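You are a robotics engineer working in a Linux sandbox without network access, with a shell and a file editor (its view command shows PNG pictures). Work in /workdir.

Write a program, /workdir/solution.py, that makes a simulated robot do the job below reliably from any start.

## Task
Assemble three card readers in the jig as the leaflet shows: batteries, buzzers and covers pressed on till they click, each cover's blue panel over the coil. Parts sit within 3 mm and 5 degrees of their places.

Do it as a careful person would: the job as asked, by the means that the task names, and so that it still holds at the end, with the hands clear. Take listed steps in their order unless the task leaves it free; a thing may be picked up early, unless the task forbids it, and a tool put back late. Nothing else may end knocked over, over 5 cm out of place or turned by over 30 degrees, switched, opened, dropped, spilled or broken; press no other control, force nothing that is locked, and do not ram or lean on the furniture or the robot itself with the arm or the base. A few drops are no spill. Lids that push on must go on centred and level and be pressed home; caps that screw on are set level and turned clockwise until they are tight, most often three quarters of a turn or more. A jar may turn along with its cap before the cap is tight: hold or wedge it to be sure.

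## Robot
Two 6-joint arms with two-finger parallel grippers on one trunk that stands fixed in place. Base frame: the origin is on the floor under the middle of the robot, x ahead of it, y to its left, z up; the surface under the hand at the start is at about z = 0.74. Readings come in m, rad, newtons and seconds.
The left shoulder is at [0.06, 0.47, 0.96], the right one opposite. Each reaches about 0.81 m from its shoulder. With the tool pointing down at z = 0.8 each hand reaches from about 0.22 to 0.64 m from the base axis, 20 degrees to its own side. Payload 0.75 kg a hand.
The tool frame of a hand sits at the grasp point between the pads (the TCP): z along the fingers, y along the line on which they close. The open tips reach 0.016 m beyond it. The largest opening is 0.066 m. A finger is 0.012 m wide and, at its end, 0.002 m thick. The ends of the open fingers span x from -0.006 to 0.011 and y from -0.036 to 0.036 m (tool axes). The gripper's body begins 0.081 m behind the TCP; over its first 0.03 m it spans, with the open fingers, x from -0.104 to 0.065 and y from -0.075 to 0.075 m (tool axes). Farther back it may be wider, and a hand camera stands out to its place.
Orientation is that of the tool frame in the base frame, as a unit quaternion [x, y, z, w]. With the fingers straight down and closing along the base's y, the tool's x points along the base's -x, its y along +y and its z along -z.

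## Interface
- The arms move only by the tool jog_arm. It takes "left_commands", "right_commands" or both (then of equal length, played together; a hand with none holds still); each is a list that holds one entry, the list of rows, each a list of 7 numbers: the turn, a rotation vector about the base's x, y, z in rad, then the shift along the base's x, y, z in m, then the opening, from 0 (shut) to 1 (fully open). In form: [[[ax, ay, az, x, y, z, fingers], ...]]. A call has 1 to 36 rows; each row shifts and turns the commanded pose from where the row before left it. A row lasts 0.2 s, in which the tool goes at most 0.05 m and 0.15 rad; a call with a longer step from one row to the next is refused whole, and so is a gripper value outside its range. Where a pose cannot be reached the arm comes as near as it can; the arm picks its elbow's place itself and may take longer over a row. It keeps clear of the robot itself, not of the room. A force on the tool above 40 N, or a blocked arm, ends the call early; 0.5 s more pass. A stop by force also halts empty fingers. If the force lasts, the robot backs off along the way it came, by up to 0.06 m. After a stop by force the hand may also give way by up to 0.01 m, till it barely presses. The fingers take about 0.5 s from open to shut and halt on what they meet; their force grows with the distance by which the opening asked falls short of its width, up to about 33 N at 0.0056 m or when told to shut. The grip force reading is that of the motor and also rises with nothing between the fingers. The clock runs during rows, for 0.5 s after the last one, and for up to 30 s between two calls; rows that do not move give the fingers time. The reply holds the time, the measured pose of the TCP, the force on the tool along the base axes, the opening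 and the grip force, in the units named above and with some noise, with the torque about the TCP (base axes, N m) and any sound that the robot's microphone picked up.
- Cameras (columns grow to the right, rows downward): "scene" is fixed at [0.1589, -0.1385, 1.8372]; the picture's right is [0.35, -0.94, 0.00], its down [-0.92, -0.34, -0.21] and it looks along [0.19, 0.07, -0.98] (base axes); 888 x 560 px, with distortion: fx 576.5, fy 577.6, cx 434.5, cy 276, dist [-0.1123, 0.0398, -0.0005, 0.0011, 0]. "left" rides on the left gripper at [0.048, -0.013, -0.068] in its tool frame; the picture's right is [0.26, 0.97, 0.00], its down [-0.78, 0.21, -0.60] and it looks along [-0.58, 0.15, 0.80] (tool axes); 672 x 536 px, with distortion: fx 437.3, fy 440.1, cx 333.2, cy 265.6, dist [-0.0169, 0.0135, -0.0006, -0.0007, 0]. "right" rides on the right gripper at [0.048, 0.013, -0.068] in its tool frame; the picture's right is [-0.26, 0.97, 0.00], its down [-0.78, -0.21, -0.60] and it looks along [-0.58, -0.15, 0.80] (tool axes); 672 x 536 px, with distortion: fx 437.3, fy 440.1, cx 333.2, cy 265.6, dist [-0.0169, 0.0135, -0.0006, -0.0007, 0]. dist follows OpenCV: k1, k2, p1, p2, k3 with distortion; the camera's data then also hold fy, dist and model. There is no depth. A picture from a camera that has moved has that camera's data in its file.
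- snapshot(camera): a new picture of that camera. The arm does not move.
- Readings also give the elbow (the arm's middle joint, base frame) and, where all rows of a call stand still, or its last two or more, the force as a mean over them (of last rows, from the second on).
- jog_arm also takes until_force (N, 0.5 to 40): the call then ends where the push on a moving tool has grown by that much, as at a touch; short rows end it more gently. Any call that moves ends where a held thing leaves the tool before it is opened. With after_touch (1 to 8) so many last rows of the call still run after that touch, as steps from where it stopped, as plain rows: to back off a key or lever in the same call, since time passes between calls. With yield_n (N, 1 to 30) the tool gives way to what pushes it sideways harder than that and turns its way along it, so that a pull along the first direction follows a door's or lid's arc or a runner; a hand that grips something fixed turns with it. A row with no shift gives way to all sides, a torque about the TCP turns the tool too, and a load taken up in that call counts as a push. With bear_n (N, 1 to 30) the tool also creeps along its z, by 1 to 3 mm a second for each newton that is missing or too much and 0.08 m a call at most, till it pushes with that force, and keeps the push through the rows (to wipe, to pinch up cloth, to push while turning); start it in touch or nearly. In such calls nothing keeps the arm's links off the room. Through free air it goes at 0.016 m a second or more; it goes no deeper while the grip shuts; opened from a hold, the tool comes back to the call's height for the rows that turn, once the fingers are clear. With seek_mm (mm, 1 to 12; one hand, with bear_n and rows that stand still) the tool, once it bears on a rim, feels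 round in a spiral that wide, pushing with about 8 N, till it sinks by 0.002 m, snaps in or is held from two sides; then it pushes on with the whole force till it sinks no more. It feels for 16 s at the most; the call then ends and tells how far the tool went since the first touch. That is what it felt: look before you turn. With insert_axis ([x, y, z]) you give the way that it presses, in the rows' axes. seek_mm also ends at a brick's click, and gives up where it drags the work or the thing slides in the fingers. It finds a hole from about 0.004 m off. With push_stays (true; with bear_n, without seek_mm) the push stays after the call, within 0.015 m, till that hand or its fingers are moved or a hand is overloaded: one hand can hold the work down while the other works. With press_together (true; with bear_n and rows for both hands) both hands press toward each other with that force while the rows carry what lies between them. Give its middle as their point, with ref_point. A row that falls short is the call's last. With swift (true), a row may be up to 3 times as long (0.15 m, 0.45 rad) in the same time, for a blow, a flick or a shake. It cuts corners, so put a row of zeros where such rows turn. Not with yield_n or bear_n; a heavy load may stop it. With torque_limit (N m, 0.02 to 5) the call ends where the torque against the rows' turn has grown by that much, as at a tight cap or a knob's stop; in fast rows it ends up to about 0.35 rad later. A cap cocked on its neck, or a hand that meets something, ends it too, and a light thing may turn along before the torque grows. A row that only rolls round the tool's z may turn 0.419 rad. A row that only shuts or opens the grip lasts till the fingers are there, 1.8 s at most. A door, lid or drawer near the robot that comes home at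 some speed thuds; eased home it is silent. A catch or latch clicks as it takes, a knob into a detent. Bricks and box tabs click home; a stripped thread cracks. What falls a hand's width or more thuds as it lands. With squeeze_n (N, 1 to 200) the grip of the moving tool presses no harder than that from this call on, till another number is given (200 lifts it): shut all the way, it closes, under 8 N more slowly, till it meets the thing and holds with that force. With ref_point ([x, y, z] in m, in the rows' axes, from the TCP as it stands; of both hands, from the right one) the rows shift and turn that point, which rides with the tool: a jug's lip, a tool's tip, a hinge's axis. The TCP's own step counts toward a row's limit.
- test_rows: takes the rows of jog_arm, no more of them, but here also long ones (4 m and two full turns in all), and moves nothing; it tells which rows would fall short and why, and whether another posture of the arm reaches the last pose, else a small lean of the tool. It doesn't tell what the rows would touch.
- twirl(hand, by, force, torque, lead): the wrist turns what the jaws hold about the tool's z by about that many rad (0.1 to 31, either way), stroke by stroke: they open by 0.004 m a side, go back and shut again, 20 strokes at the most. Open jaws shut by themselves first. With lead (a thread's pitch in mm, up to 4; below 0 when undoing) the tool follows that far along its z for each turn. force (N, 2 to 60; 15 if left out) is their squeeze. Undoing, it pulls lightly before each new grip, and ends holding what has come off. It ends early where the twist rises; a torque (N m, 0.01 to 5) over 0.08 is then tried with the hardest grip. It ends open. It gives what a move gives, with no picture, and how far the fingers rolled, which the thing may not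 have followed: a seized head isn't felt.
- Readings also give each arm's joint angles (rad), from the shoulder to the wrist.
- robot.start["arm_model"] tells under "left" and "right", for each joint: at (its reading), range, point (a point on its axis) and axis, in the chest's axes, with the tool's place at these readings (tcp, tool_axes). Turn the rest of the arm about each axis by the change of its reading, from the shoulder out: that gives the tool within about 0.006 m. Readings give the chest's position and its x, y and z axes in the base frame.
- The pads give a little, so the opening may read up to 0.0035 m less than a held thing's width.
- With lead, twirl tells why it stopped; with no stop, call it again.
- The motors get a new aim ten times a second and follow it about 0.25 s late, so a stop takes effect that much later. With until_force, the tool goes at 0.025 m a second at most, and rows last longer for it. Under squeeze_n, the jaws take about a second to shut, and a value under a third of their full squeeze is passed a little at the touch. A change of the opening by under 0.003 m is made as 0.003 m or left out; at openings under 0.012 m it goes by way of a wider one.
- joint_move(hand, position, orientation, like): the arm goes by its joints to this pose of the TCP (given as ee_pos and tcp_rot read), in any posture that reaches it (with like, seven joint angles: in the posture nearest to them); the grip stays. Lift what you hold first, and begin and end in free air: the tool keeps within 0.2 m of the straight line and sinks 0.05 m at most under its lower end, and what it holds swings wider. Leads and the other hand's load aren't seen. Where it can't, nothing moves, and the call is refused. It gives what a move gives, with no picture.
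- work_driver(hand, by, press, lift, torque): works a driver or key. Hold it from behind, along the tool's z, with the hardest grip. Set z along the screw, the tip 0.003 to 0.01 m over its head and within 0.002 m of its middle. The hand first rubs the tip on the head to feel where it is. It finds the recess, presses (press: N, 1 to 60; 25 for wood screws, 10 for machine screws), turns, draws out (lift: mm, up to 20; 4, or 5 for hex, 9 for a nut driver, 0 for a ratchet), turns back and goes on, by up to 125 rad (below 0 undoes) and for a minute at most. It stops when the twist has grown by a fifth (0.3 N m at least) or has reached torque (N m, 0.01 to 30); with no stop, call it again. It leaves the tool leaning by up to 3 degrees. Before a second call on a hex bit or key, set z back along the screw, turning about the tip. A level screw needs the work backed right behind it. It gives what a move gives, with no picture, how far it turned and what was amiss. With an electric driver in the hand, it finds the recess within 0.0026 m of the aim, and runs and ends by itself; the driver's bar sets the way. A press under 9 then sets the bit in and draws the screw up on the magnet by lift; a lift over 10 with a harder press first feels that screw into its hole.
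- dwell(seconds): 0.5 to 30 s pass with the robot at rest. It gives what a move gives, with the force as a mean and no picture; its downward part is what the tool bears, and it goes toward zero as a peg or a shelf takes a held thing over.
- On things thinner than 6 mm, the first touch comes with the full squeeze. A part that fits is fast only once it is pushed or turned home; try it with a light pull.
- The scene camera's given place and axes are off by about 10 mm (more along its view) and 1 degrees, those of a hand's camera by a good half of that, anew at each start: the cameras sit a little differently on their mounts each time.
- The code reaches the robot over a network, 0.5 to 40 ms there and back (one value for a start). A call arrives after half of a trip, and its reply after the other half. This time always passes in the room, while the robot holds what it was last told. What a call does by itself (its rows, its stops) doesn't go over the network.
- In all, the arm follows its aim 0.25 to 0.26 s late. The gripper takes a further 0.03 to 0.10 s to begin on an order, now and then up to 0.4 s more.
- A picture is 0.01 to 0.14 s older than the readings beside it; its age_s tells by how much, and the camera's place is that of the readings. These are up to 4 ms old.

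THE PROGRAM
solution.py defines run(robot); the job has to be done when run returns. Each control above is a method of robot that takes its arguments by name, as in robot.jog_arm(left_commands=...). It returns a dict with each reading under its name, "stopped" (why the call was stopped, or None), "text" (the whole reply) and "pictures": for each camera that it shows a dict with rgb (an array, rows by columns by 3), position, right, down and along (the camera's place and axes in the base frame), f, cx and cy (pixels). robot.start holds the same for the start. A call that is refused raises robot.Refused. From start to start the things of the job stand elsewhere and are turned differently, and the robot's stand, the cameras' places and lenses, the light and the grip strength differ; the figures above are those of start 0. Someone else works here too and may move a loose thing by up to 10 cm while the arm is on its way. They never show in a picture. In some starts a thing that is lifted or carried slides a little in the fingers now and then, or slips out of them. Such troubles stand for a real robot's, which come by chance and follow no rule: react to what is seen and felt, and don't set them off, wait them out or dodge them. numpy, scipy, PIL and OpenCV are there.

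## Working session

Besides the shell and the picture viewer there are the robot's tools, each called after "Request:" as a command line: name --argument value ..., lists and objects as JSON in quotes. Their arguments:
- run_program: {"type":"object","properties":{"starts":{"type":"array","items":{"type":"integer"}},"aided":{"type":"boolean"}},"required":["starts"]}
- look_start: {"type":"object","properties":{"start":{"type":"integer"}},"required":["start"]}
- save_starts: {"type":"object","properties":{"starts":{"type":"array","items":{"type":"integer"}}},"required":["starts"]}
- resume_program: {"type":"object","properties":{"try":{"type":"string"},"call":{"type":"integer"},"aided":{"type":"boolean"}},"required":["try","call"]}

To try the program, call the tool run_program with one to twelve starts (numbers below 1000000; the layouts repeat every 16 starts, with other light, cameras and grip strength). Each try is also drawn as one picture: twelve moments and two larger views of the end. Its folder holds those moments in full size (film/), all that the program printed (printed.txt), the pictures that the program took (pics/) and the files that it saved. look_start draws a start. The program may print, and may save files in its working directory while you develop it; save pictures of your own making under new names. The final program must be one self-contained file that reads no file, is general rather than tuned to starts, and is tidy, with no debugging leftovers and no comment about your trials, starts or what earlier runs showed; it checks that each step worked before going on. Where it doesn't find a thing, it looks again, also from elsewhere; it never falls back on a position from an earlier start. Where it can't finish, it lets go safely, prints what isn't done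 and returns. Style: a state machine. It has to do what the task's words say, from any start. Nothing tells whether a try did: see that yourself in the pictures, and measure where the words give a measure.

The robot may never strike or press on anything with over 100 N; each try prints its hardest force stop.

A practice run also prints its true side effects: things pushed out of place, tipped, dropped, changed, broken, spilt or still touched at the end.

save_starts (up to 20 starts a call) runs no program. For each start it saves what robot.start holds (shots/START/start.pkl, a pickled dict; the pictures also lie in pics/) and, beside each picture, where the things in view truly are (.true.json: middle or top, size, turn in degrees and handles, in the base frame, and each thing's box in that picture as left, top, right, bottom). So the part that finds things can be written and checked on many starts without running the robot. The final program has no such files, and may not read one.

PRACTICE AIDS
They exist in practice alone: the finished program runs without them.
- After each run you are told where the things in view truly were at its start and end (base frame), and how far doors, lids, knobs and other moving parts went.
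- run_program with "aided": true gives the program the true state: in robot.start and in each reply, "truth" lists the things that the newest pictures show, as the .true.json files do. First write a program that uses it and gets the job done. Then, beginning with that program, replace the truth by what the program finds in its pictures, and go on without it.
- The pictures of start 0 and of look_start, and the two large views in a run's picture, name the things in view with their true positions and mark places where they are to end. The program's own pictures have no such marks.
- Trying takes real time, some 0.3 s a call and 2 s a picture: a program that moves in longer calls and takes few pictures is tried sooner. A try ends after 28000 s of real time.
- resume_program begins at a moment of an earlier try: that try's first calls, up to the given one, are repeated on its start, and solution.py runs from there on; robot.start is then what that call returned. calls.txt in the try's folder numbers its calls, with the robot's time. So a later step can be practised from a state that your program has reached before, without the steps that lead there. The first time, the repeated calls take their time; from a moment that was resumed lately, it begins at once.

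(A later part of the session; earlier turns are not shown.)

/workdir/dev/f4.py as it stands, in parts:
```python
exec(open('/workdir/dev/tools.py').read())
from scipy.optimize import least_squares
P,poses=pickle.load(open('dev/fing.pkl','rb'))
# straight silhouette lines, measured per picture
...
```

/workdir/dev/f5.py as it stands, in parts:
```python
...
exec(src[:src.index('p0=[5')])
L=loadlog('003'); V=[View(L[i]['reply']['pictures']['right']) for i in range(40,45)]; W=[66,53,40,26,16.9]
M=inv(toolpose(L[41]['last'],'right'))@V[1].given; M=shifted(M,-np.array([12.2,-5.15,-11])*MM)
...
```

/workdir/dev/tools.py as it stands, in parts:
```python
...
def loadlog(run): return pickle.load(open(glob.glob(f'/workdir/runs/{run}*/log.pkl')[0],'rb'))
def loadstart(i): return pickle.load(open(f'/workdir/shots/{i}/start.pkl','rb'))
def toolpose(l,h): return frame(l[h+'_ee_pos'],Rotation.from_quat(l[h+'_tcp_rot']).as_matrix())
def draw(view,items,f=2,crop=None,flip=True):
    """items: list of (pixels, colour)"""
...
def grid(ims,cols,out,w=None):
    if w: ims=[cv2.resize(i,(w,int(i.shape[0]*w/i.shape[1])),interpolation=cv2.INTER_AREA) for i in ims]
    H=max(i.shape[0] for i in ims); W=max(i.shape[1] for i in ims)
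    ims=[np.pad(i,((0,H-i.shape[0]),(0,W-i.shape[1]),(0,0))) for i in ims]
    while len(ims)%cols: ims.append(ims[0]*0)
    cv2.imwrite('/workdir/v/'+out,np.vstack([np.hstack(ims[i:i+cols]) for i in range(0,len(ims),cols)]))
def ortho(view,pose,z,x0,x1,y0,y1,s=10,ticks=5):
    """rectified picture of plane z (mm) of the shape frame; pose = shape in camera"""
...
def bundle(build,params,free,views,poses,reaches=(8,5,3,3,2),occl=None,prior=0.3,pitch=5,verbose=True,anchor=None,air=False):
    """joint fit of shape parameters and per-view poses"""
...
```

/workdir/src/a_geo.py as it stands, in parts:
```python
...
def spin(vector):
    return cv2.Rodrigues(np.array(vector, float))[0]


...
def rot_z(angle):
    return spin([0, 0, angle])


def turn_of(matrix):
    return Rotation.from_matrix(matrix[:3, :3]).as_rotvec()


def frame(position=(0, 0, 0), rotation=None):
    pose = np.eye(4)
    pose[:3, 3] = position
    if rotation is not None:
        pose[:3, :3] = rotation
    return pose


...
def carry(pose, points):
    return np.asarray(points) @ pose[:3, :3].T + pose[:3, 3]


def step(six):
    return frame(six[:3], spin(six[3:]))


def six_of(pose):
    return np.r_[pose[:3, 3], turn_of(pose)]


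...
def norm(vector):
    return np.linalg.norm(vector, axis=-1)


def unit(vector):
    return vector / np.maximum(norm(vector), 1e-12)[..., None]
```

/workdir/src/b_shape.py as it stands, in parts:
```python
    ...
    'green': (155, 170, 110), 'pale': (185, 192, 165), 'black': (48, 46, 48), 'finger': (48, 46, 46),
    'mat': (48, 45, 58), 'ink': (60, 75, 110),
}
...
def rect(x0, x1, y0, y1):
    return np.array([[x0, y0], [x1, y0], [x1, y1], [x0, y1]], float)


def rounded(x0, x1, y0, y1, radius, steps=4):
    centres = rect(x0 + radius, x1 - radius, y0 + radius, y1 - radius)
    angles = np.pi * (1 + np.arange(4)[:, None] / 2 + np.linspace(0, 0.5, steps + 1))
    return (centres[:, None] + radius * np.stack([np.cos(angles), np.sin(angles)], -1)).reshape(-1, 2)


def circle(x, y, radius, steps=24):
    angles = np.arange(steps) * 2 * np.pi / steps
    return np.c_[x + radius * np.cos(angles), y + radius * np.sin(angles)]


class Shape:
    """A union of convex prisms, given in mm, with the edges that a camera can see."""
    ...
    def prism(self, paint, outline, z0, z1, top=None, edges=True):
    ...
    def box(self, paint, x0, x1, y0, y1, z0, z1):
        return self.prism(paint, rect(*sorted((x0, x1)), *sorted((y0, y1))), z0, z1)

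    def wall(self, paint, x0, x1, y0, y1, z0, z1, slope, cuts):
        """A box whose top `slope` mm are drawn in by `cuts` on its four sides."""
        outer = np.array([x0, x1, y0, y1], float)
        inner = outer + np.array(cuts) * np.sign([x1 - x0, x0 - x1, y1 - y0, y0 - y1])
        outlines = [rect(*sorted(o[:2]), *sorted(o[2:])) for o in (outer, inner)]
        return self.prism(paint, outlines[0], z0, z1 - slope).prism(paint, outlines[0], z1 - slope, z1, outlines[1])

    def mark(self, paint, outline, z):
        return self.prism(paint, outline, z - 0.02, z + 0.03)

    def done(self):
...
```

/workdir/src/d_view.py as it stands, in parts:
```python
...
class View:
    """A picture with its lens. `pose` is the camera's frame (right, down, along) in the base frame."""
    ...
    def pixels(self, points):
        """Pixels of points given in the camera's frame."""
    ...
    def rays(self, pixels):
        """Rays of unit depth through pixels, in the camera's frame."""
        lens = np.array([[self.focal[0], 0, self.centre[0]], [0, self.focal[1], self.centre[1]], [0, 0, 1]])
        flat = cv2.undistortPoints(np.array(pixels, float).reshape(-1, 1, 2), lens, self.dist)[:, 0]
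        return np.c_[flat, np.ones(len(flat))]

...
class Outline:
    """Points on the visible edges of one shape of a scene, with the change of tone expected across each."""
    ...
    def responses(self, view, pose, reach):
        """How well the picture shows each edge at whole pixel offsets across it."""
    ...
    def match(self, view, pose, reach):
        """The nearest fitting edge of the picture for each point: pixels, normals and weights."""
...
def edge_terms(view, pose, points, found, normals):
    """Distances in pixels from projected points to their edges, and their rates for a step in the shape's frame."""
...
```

View /workdir/v/a.png

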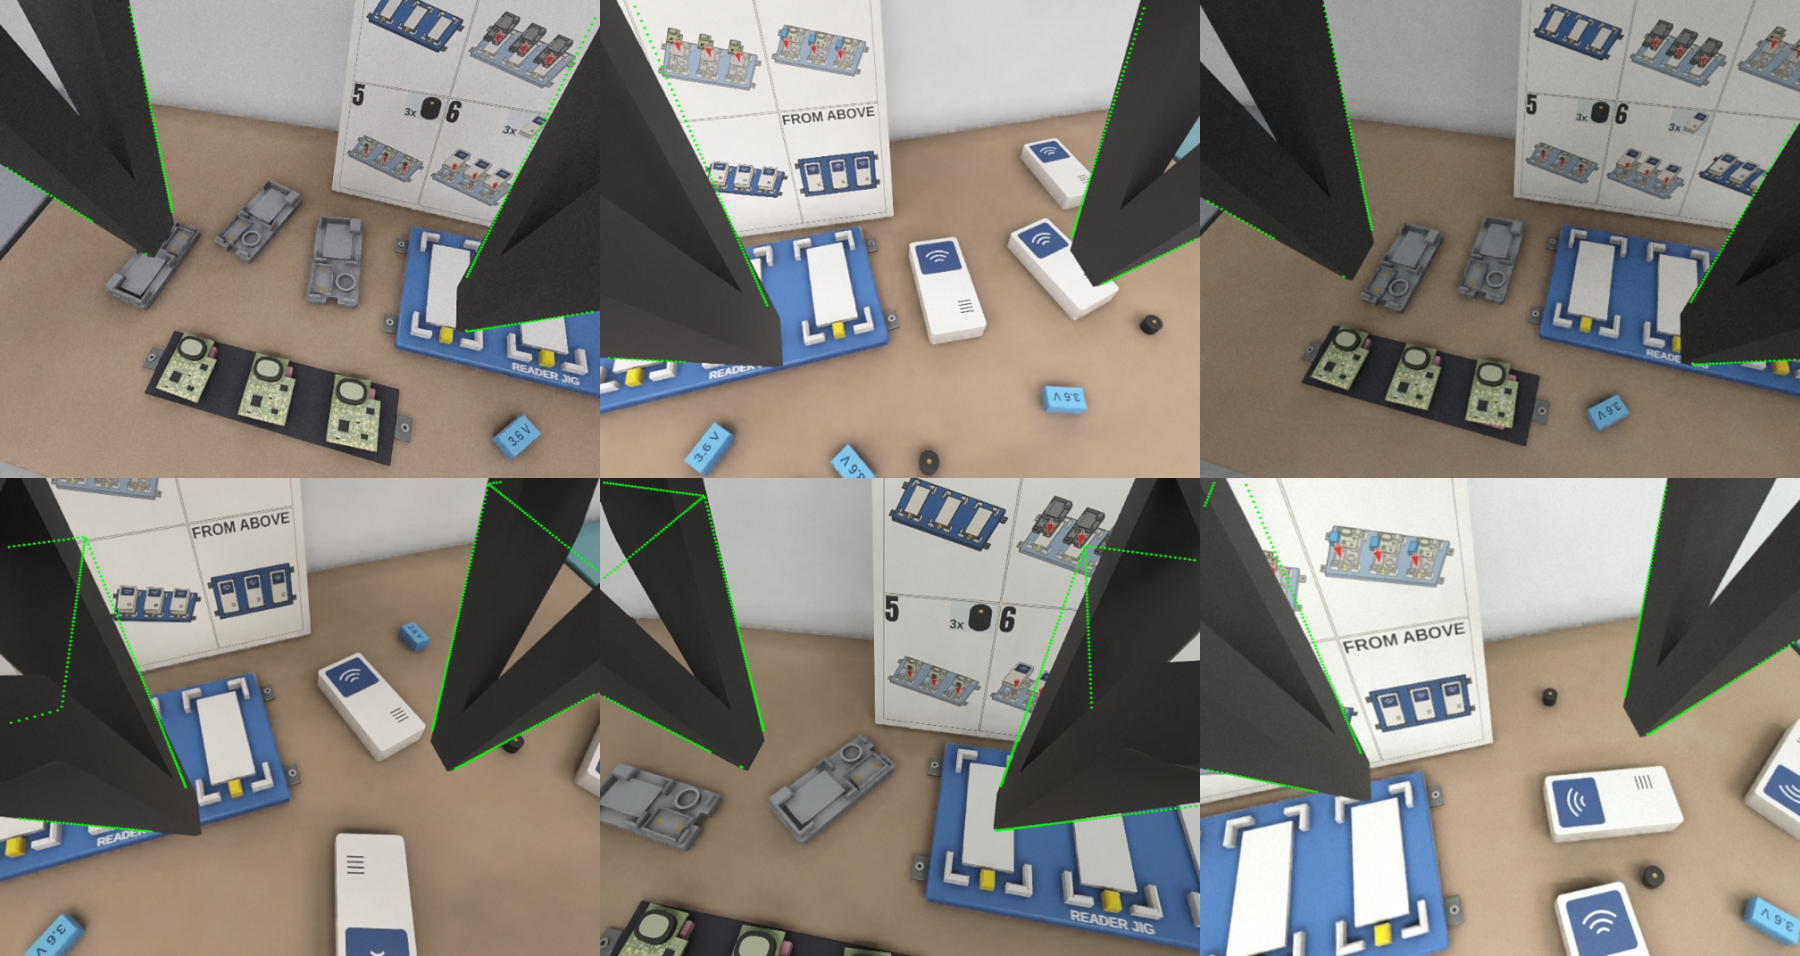

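```bash
cd /workdir; cat > dev/f6.py <<'EOF'
exec(open('/workdir/dev/tools.py').read())
P0=dict(xa=5,xb=-4.7,sa=0.2,sb=0.37,t=1.0,st=0.44,si=0.1,y0=0,sai=0.3)
def fingers(p,w):
    s=Shape(); Lg=50
    for sg in (1,-1):
        def sec(d):
            yi=w/2+p['y0']+p['si']*d; yo=w/2+p['y0']+p['t']+p['st']*d
            o=np.array([[p['xb']-p['sb']*d,yi],[p['xa']+p['sa']*d,yi],[p['xa']+p['sa']*d,yo],[p['xb']-p['sb']*d,yo]])
            return o if sg>0 else (o*[1,-1])[::-1]
        s.prism('finger',sec(Lg),16-Lg,16,sec(0))
    return s.done()
_,poses=pickle.load(open('dev/fing.pkl','rb'))
views=[];Ms=[]
for i in range(16):
    s=loadstart(i)
    for h in ('left','right'):
        v=View(s['pictures'][h]); views.append(v); Ms.append(inv(toolpose(s,h))@v.given)
an=([inv(M) for M in Ms],[.05]*3+[0.2*DEG]*3)
P,poses=bundle(lambda p:fingers(p,66),P0,[],views,poses,(12,8,6),anchor=an,air=True)
P,poses=bundle(lambda p:fingers(p,66),P0,['xb','sa','sb','t','st','si'],views,poses,(6,4,3,3,2),anchor=an,air=True,prior=0.05)
D=np.array([np.r_[(inv(p)[:3,3]-M[:3,3])*1e3,(p[:3,3]-inv(M)[:3,3])*1e3,turn_of(M@p)/DEG] for p,M in zip(poses,Ms)])
print(D[:4]); print(D[::2].mean(0),D[1::2].mean(0)); print(np.median(D,0),D.std(0))
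sh=fingers(P,66); pickle.dump((P,poses),open('dev/fing2.pkl','wb'))
ims=[draw(views[k],[(views[k].pixels(carry(poses[k],Outline(views[k],[(sh,poses[k])],0).points)),(0,255,0))],1) for k in (0,1,12)]
L=loadlog('003')
for i in (42,43,44):
    v=View(L[i]['reply']['pictures']['right']); sh=fingers(P,L[i]['last']['right_gripper_width']*1e3); o=Outline(v,[(sh,poses[1])],0)
    f,n,w=o.match(v,poses[1],4); m,J=edge_terms(v,poses[1],o.points,f,n); print(np.percentile(np.abs(m[(w>.3)&o.open_air]),[25,50,75]))
    ims.append(draw(v,[(v.pixels(carry(poses[1],o.points)),(0,255,0))],1))
grid(ims,3,'a.png',w=520)
EOF
python3 dev/f6.py
```

```text
319:0.79 354:0.71 279:0.80 586:0.48 551:0.61 380:0.76 561:0.48 362:0.46 548:0.63 579:0.47 552:0.59 303:0.75 587:0.57 485:0.65 562:0.56 577:0.54 399:0.68 578:0.52 389:0.71 473:0.69 423:0.75 376:0.68 436:0.72 320:0.80 594:0.60 478:0.64 573:0.54 576:0.57 578:0.58 547:0.56 443:0.73 452:0.68

318:0.90 351:0.74 278:0.92 587:0.48 540:0.64 377:0.80 523:0.61 353:0.48 545:0.64 577:0.48 549:0.60 302:0.83 584:0.60 475:0.67 557:0.61 577:0.56 395:0.70 577:0.52 383:0.76 465:0.71 418:0.79 371:0.74 431:0.77 317:0.83 595:0.62 475:0.64 571:0.54 566:0.59 576:0.59 545:0.58 436:0.76 447:0.71
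xb=-5.03(0.02), sa=0.20(0.00), sb=0.36(0.00), t=1.67(0.04), st=0.43(0.00), si=0.10(0.00)
[[ -3.358   0.979  10.869  -0.187   3.401 -10.8    -0.02    0.227   0.222]
 [-11.596   4.656  11.202  -7.886  -1.499 -15.003   0.249   0.174   0.16 ]
 [-10.465   4.875  13.541  -2.087  -1.301 -17.658  -0.093   0.243   0.321]
 [ -2.826   6.002  -7.987  -6.366  -5.978   5.684  -0.021   0.173  -0.228]]
[-1.783  0.939  0.205 -0.605 -1.487 -1.343  0.07   0.014  0.114] [-3.741  0.271  2.268 -1.277 -1.45  -3.942  0.048 -0.015  0.014]
[-2.827  1.006  2.386 -1.038 -1.173 -1.769  0.046 -0.026  0.06 ] [4.89  4.207 7.056 3.77  3.238 8.194 0.326 0.249 0.328]
[0.047 0.111 0.253]
[0.084 0.173 0.319]
[0.12  0.307 0.98 ]
```

View /workdir/v/a.png

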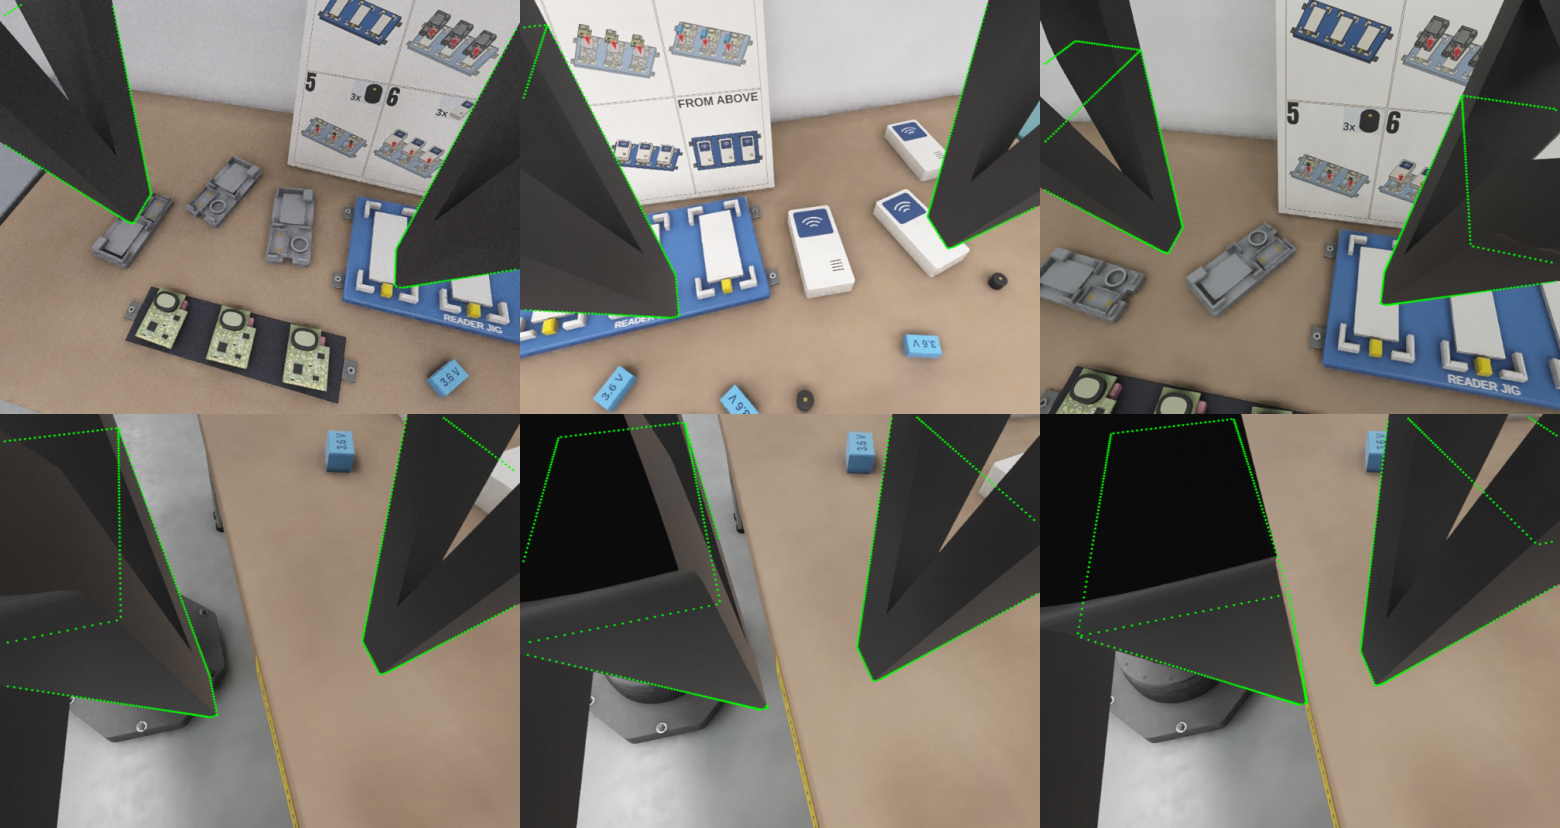

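```bash
cd /workdir
cat >> dev/tools.py <<'EOF'
def pnp(v,obj,px,flipped=True):
    px=np.array(px,float)
    if flipped: px=v.size-1-px
    ok,r,t=cv2.solvePnP(np.array(obj,float)*MM,v.rays(px)[:,:2].copy(),np.eye(3),None,flags=cv2.SOLVEPNP_SQPNP)
    return frame(t[:,0],spin(r[:,0]))
def coarse(v,scene,k=0,R=70):
    """image-plane translation search"""
    sh,pose=scene[k]; o=Outline(v,scene,k,8); px,n,resp=o.responses(v,pose,int(R*1.42)); c=resp.shape[1]//2
    resp=cv2.GaussianBlur(np.minimum(resp/np.clip(0.22*norm(o.change),4,25)[:,None],1).astype(np.float32),(15,1),2.5)
    d=np.stack(np.meshgrid(np.arange(-R,R+1,2),np.arange(-R,R+1,2)),-1).reshape(-1,2)
    sc=resp[np.arange(len(px)),np.round(d@n.T).astype(int)+c].sum(1); b=d[sc.argmax()]
    a=unit(pose[:3,3]); b2=unit(v.rays([v.pixels(pose[:3,3])+b])[0]); return frame(rotation=spin(np.cross(a,b2)))@pose
def refine(v,scene,k=0,reaches=(12,8,5,3),sig=(.02,.1)):
    sh,pose=scene[k]; p0=pose; scene=list(scene)
    for reach in reaches:
        scene[k]=(sh,pose); o=Outline(v,scene,k); f,n,w=o.match(v,pose,reach)
        for it in range(4):
            m,J=edge_terms(v,pose,o.points,f,n); ww=w/(1+(m/(0.3*reach))**2)**1.5; W=1/np.repeat(sig,3)**2*10
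            pose=pose@step(-np.linalg.solve(J.T@(J*ww[:,None])+np.diag(W),J.T@(ww*m)+W*six_of(inv(p0)@pose)))
    return pose,np.mean((np.abs(m)<1)&(w>.1))
def fingers(w):
    s=Shape(); Lg=50
    for sg in (1,-1):
        def sec(d):
            o=rect(-1.53-.36*d,8.5+.2*d,w/2+.1*d,w/2+1.67+.43*d)
            return o if sg>0 else (o*[1,-1])[::-1]
        s.prism('finger',sec(Lg),16-Lg,16,sec(0)); s.prism('finger',sec(Lg+12),4-Lg,16-Lg,sec(Lg),edges=False)
    return s.done()
_FP=pickle.load(open('/workdir/dev/fing2.pkl','rb'))[1]
def toolincam(start,h): return _FP[2*start+(h=='right')]@frame([-.0035,0,0])
def logviews(run,idx,start=0):
    L=loadlog(run); V=[]
    for i in idx:
        h=L[i]['cam']; v=View(L[i]['reply']['pictures'][h]); v.hand=h; v.last=L[i]['last']
        M=frame([0.0473,-0.0128,-0.0675] if h=='left' else [0.0473,0.0127,-0.0687],(inv(toolpose(v.last,h))@v.given)[:3,:3])
        v.tool=v.given@inv(M); v.pose=v.tool@inv(toolincam(start,h)); v.fing=(fingers(v.last[h+'_gripper_width']*1e3),toolincam(start,h)); V.append(v)
    return V
EOF
cat > dev/c1.py <<'EOF'
exec(open('/workdir/dev/tools.py').read())
V=logviews('004',[4,5,6])
sh=Shape().prism('grey',rounded(-27,27,-56,56,4),0,8).done()
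W=frame([0.467,0.373,0.74],rot_z(82*DEG)); ims=[]
for v in V[:2]:
    pose=inv(v.pose)@W; pose=coarse(v,[(sh,pose),v.fing]); pose,sc=refine(v,[(sh,pose),v.fing],sig=(.02,.02)); print(sc,six_of(inv(W)@v.pose@pose)/[MM,MM,MM,DEG,DEG,DEG])
    ims+= [ortho(v,pose,z,-32,32,-60,60,8) for z in ((8,18) if v is V[0] else (12,))]
grid(ims,3,'a.png')
EOF
python3 dev/c1.py
```

```text
0.9078947368421053 [-0.854 -1.072 -1.09  -0.621  0.269 -0.299]
0.8950617283950617 [-0.609 -0.396 -0.67  -0.496  0.675 -0.289]
```

View /workdir/v/a.png

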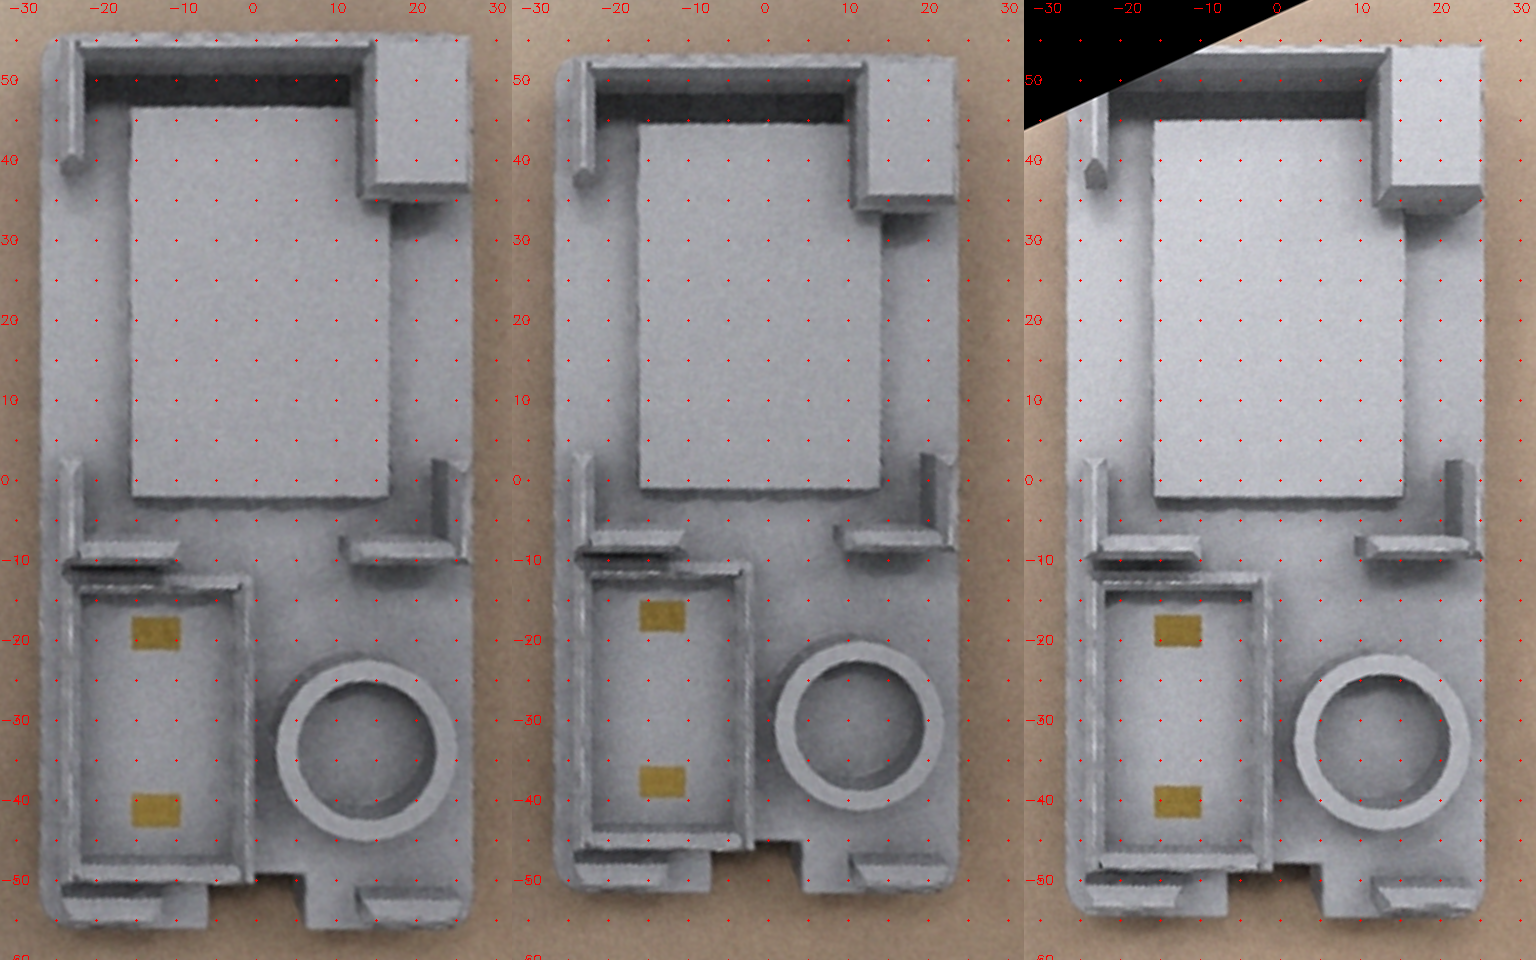

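```bash
cd /workdir; sed -i "s/'mat': (48, 45, 58), 'ink': (60, 75, 110),/'mat': (48, 45, 58), 'shade': (120, 120, 126),/" src/b_shape.py; cat > dev/c2.py <<'EOF'
exec(open('/workdir/dev/tools.py').read())
P0=dict(h=8,r=4,nx=6.2,ny=-49,px=15.5,py0=-2,py1=46,ph=12,ix=21.5,iy0=-6.5,iy1=50.5,ox=24,oy0=-9,oy1=53,wh=18,sl=3,ci=1.2,co=0.8,fl=38,bx=11.5,by=34.5,bc=1.5,nl=3,nw=10,
 cx=-12.5,cy=-30,hx=9.4,hy=16.4,bt=2,bh=13,bs=2,bci=1,bco=.5,rx=12.5,ry=-32,ri=8.5,ro=11,rh=12,ex=12,ey=-50.5,eh=13,es=2,ec=1.2,gy=11,gw=3,gl=2)
def chassis(p):
    g=type('o',(),p); s=Shape(); R=rounded(-27,27,-56,56,g.r)
    s.prism('grey',np.vstack([[[-27,g.ny],[27,g.ny]],R[10:]]),0,g.h)
    s.prism('grey',np.vstack([R[:5],[[-g.nx,-56],[-g.nx,g.ny],[-27,g.ny]]]),0,g.h)
    s.prism('grey',np.vstack([R[5:10],[[27,g.ny],[g.nx,g.ny],[g.nx,-56]]]),0,g.h)
    s.box('grey',-g.px,g.px,g.py0,g.py1,g.h,g.ph)
    s.wall('grey',-g.ox,g.ox,g.iy1,g.oy1,g.h,g.wh,g.sl,(g.co,g.co,g.ci,g.co))
    s.wall('grey',-g.ix,-g.ox,g.fl,g.oy1,g.h,g.wh,g.sl,(g.ci,g.co,g.co,g.co))
    s.wall('grey',g.bx,g.ox,g.by,g.oy1,g.h,g.wh,g.sl,(g.bc,g.co,g.bc,g.co))
    for k in (-1,1):
        s.wall('grey',k*g.ix,k*g.ox,g.oy0,g.nl,g.h,g.wh,g.sl,(g.ci,g.co,g.co,g.co))
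        s.wall('grey',k*g.nw,k*g.ox,g.iy0,g.oy0,g.h,g.wh,g.sl,(g.co,g.co,g.ci,g.co))
        s.wall('grey',g.cx+k*g.hx,g.cx+k*(g.hx+g.bt),g.cy-g.hy-g.bt,g.cy+g.hy+g.bt,g.h,g.bh,g.bs,(g.bci,g.bco,g.bco,g.bco))
        s.wall('grey',g.cx-g.hx-g.bt,g.cx+g.hx+g.bt,g.cy+k*g.hy,g.cy+k*(g.hy+g.bt),g.h,g.bh,g.bs,(g.bco,g.bco,g.bci,g.bco))
        s.wall('grey',k*g.ex,k*g.ox,g.ey,-g.oy1,g.h,g.eh,g.es,(g.co,g.co,.3,g.ec))
        s.mark('gold',rect(g.cx-g.gw,g.cx+g.gw,g.cy+k*g.gy-g.gl,g.cy+k*g.gy+g.gl),g.h)
    s.prism('grey',circle(g.rx,g.ry,g.ro),g.h,g.rh); s.mark('shade',circle(g.rx,g.ry,g.ri),g.rh)
    return s.done()
if __name__=='__main__':
  idx=[3,4,5,6,7,8,9,10,11,12,13,14,15,16,17,18,19]; V=logviews('004',idx); sh=chassis(P0); poses=[]
  for i,v in zip(idx,V):
    W=frame([0.467,0.373,0.74],rot_z(82*DEG)) if i<16 else frame([0.518,0.172,0.74],rot_z(-83*DEG))
    t=time.time(); pose=inv(v.pose)@W; pose=coarse(v,[(sh,pose),v.fing],R=30); pose,sc=refine(v,[(sh,pose),v.fing],reaches=(8,5,3),sig=(.02,.05)); poses.append(pose)
  P,poses=bundle(chassis,P0,list(P0),V,poses,(5,4,3,3,2),occl=[[v.fing] for v in V],prior=0.15,pitch=4)
  for i,v,pose in zip(idx,V,poses):
    W=frame([0.467,0.373,0.74],rot_z(82*DEG)) if i<16 else frame([0.518,0.172,0.74],rot_z(-83*DEG))
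    T=W@inv(pose)@v.fing[1]; print(i,(T[:3,3]-v.tool[:3,3])*1e3,turn_of(T@inv(v.tool))/DEG, v.last['left_joint angles'])
  pickle.dump((P,poses),open('dev/ch.pkl','wb')); sh=chassis(P); ims=[]
  for k in (5,9,14):
    v=V[k]; o=Outline(v,[(sh,poses[k]),v.fing],0,3); px=v.pixels(carry(poses[k],o.points)); ims.append(draw(v,[(px,(0,255,0))],2,np.r_[px.min(0)-10,px.max(0)+10]))
  grid(ims,3,'a.png')
EOF
time python3 dev/c2.py
```

```text
2283:0.71 1578:0.72 1746:0.78 1833:0.76 2244:0.78 1933:0.76 1907:0.77 2435:0.77 2638:0.67 1982:0.78 1614:0.80 1449:0.79 1797:0.72 2171:0.79 2166:0.75 1968:0.74 2152:0.73
h=8.55(0.04), r=4.04(0.06), nx=6.11(0.03), ny=-49.06(0.04), px=15.84(0.01), py0=-1.82(0.02), py1=45.92(0.02), ph=11.51(0.04), ix=21.68(0.02), iy0=-6.69(0.02), iy1=50.65(0.03), ox=24.41(0.01), oy0=-9.37(0.02), oy1=53.37(0.02), wh=17.68(0.04), sl=1.68(0.02), ci=0.96(0.02), co=0.94(0.02), fl=38.01(0.04), bx=11.63(0.02), by=34.63(0.03), bc=1.09(0.03), nl=2.84(0.03), nw=10.13(0.03), cx=-12.50(0.01), cy=-30.11(0.02), hx=9.57(0.01), hy=16.56(0.02), bt=2.14(0.02), bh=13.55(0.04), bs=1.52(0.03), bci=0.71(0.02), bco=0.75(0.02), rx=12.52(0.02), ry=-32.08(0.02), ri=8.39(0.01), ro=10.84(0.01), rh=13.76(0.04), ex=12.16(0.04), ey=-50.38(0.03), eh=14.12(0.07), es=1.31(0.07), ec=0.80(0.06), gy=11.00(0.02), gw=3.03(0.03), gl=2.05(0.02)
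3 [ 0.462  1.018 -0.229] [0.245 1.039 0.42 ] [0.284, 0.363, 0.0, 1.977, 0.021, 0.819, 0.271]
4 [0.602 0.726 1.617] [0.101 0.922 0.387] [0.204, 0.766, 0.0, 1.286, 0.119, 1.651, 0.185]
5 [0.623 0.612 1.248] [0.082 0.96  0.388] [0.199, 0.784, 0.0, 1.276, 0.099, 1.517, 0.175]
6 [1.263 0.511 1.336] [0.202 0.933 0.423] [0.222, 0.634, 0.0, 1.606, 0.108, 1.347, 0.175]
7 [ 0.474  1.926 -0.337] [0.369 0.999 0.571] [0.33, 0.456, 0.0, 1.862, 0.002, 0.834, 1.115]
8 [ 0.488  1.943 -0.483] [0.492 1.07  0.56 ] [0.309, 0.562, 0.0, 1.637, -0.017, 0.946, 1.883]
9 [ 0.907  2.087 -0.034] [0.458 0.902 0.445] [0.335, 0.494, 0.0, 1.798, -0.017, 0.874, 1.913]
10 [ 0.279  2.061 -0.536] [0.646 1.03  0.403] [0.302, 0.539, 0.0, 1.679, -0.019, 0.934, 2.229]
11 [ 0.139  0.838 -0.262] [-0.171  1.047  0.513] [0.194, 0.398, 0.0, 1.963, 0.024, 0.808, -0.607]
12 [-0.06   0.462 -0.314] [-0.168  1.206  0.389] [0.133, 0.476, 0.0, 1.792, 0.019, 0.899, -1.443]
13 [ 0.043  0.663 -0.295] [-0.32   1.212  0.458] [0.145, 0.408, 0.0, 1.941, 0.017, 0.836, -1.436]
14 [ 0.84  -1.609  0.989] [-0.851  0.933  0.105] [-0.202, 0.475, 0.0, 1.892, 0.527, 0.972, -2.119]
15 [ 1.06   1.624 -1.896] [0.178 0.871 0.472] [0.29, 0.168, 0.0, 2.464, -0.082, 0.082, 0.134]
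16 [ 0.076  2.241 -0.883] [0.138 0.776 0.295] [0.579, 0.667, 0.0, 1.449, 0.119, 0.983, 0.3]
17 [-0.034  2.193 -0.487] [0.14  0.94  0.409] [0.534, 0.777, 0.0, 1.244, 0.115, 1.086, 0.272]
18 [ 2.481  3.806 -1.51 ] [0.58  0.396 0.79 ] [0.749, 0.504, 0.0, 1.874, -0.483, 0.436, 0.922]
19 [-0.291  1.499 -0.541] [-0.113  1.092  0.165] [0.454, 0.607, 0.0, 1.571, 0.227, 0.88, -0.78]
real	0m9.879s
user	0m16.718s
sys	0m0.818s
```

View /workdir/v/a.png

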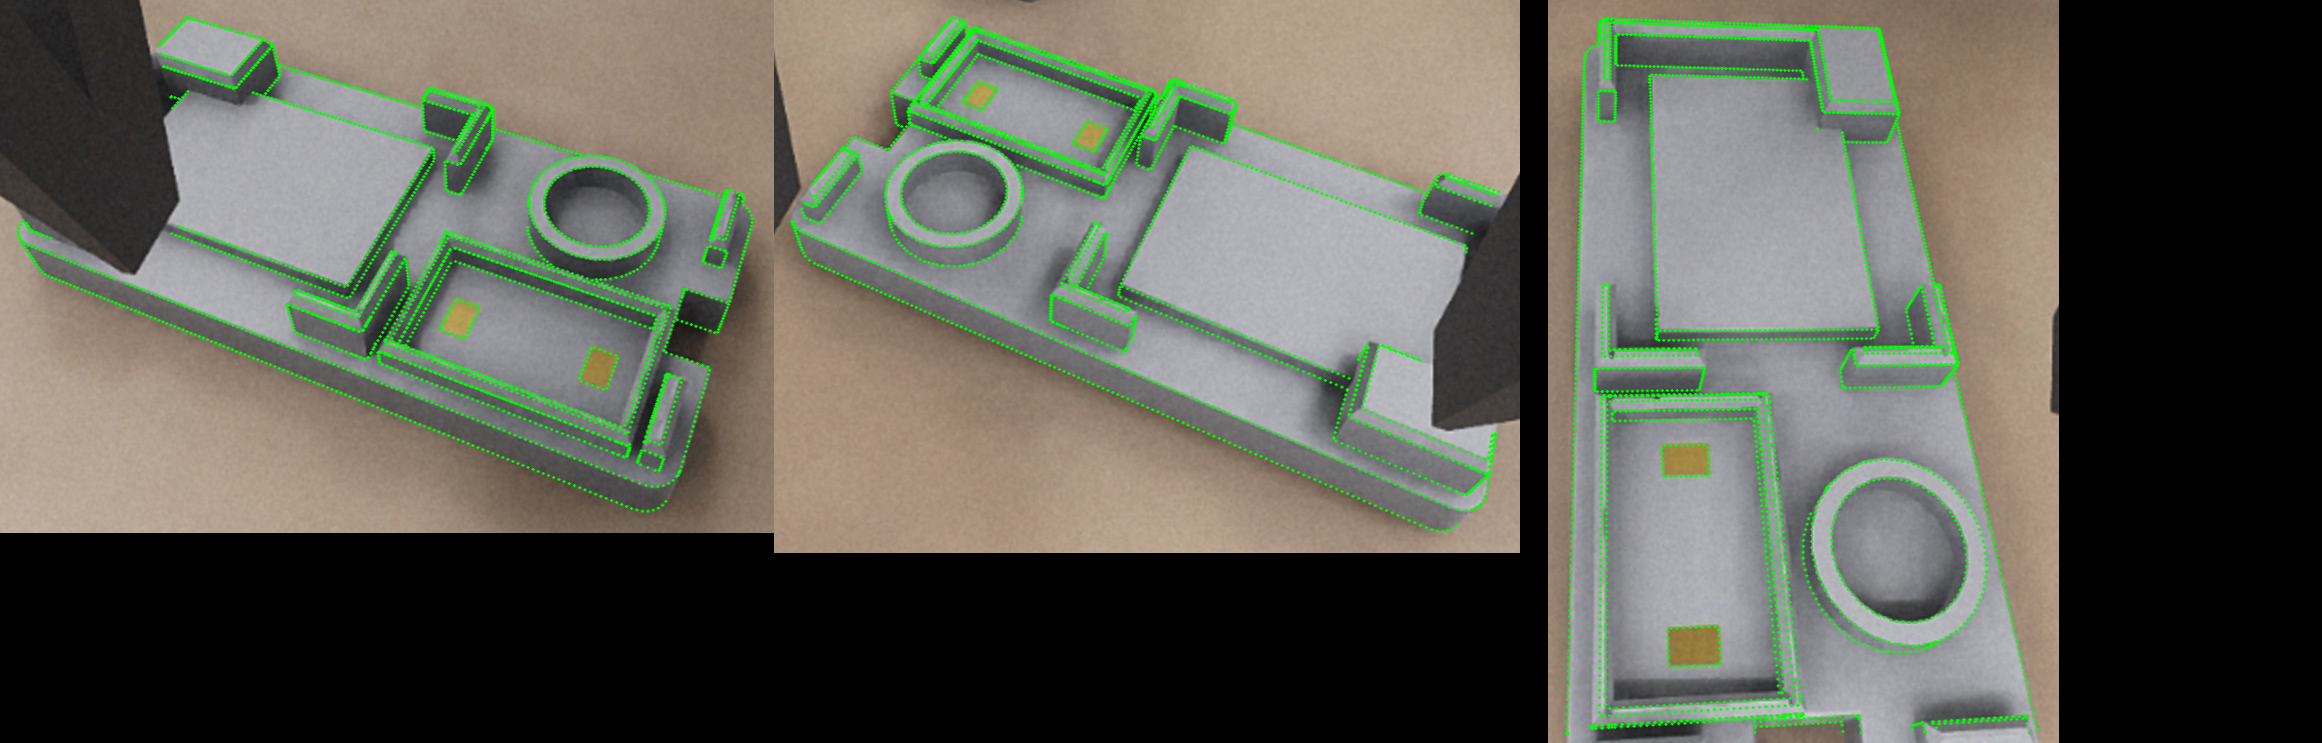

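```bash
cd /workdir; cat > dev/j1.py <<'EOF'
exec(open('/workdir/dev/tools.py').read())
V=logviews('003',[18,12,27]); 
W=frame([0.505,-0.02,0.74],rot_z(-90*DEG))
a=ortho(V[0],inv(V[0].pose)@W,15,-150,150,-90,90,4,10)
W=frame([0.363,0.2,0.751],rot_z(-88*DEG)); b=ortho(V[1],inv(V[1].pose)@W,1.6,-30,30,-35,35,10)
W=frame([0.472,-0.375,0.74],rot_z(-76*DEG)); c=ortho(V[2],inv(V[2].pose)@W,21,-35,35,-60,60,6)
cv2.imwrite('v/a.png',np.hstack([a,np.pad(b,((0,20),(0,0),(0,0))),c]))
EOF
python3 dev/j1.py
```

```text
(no output)
```

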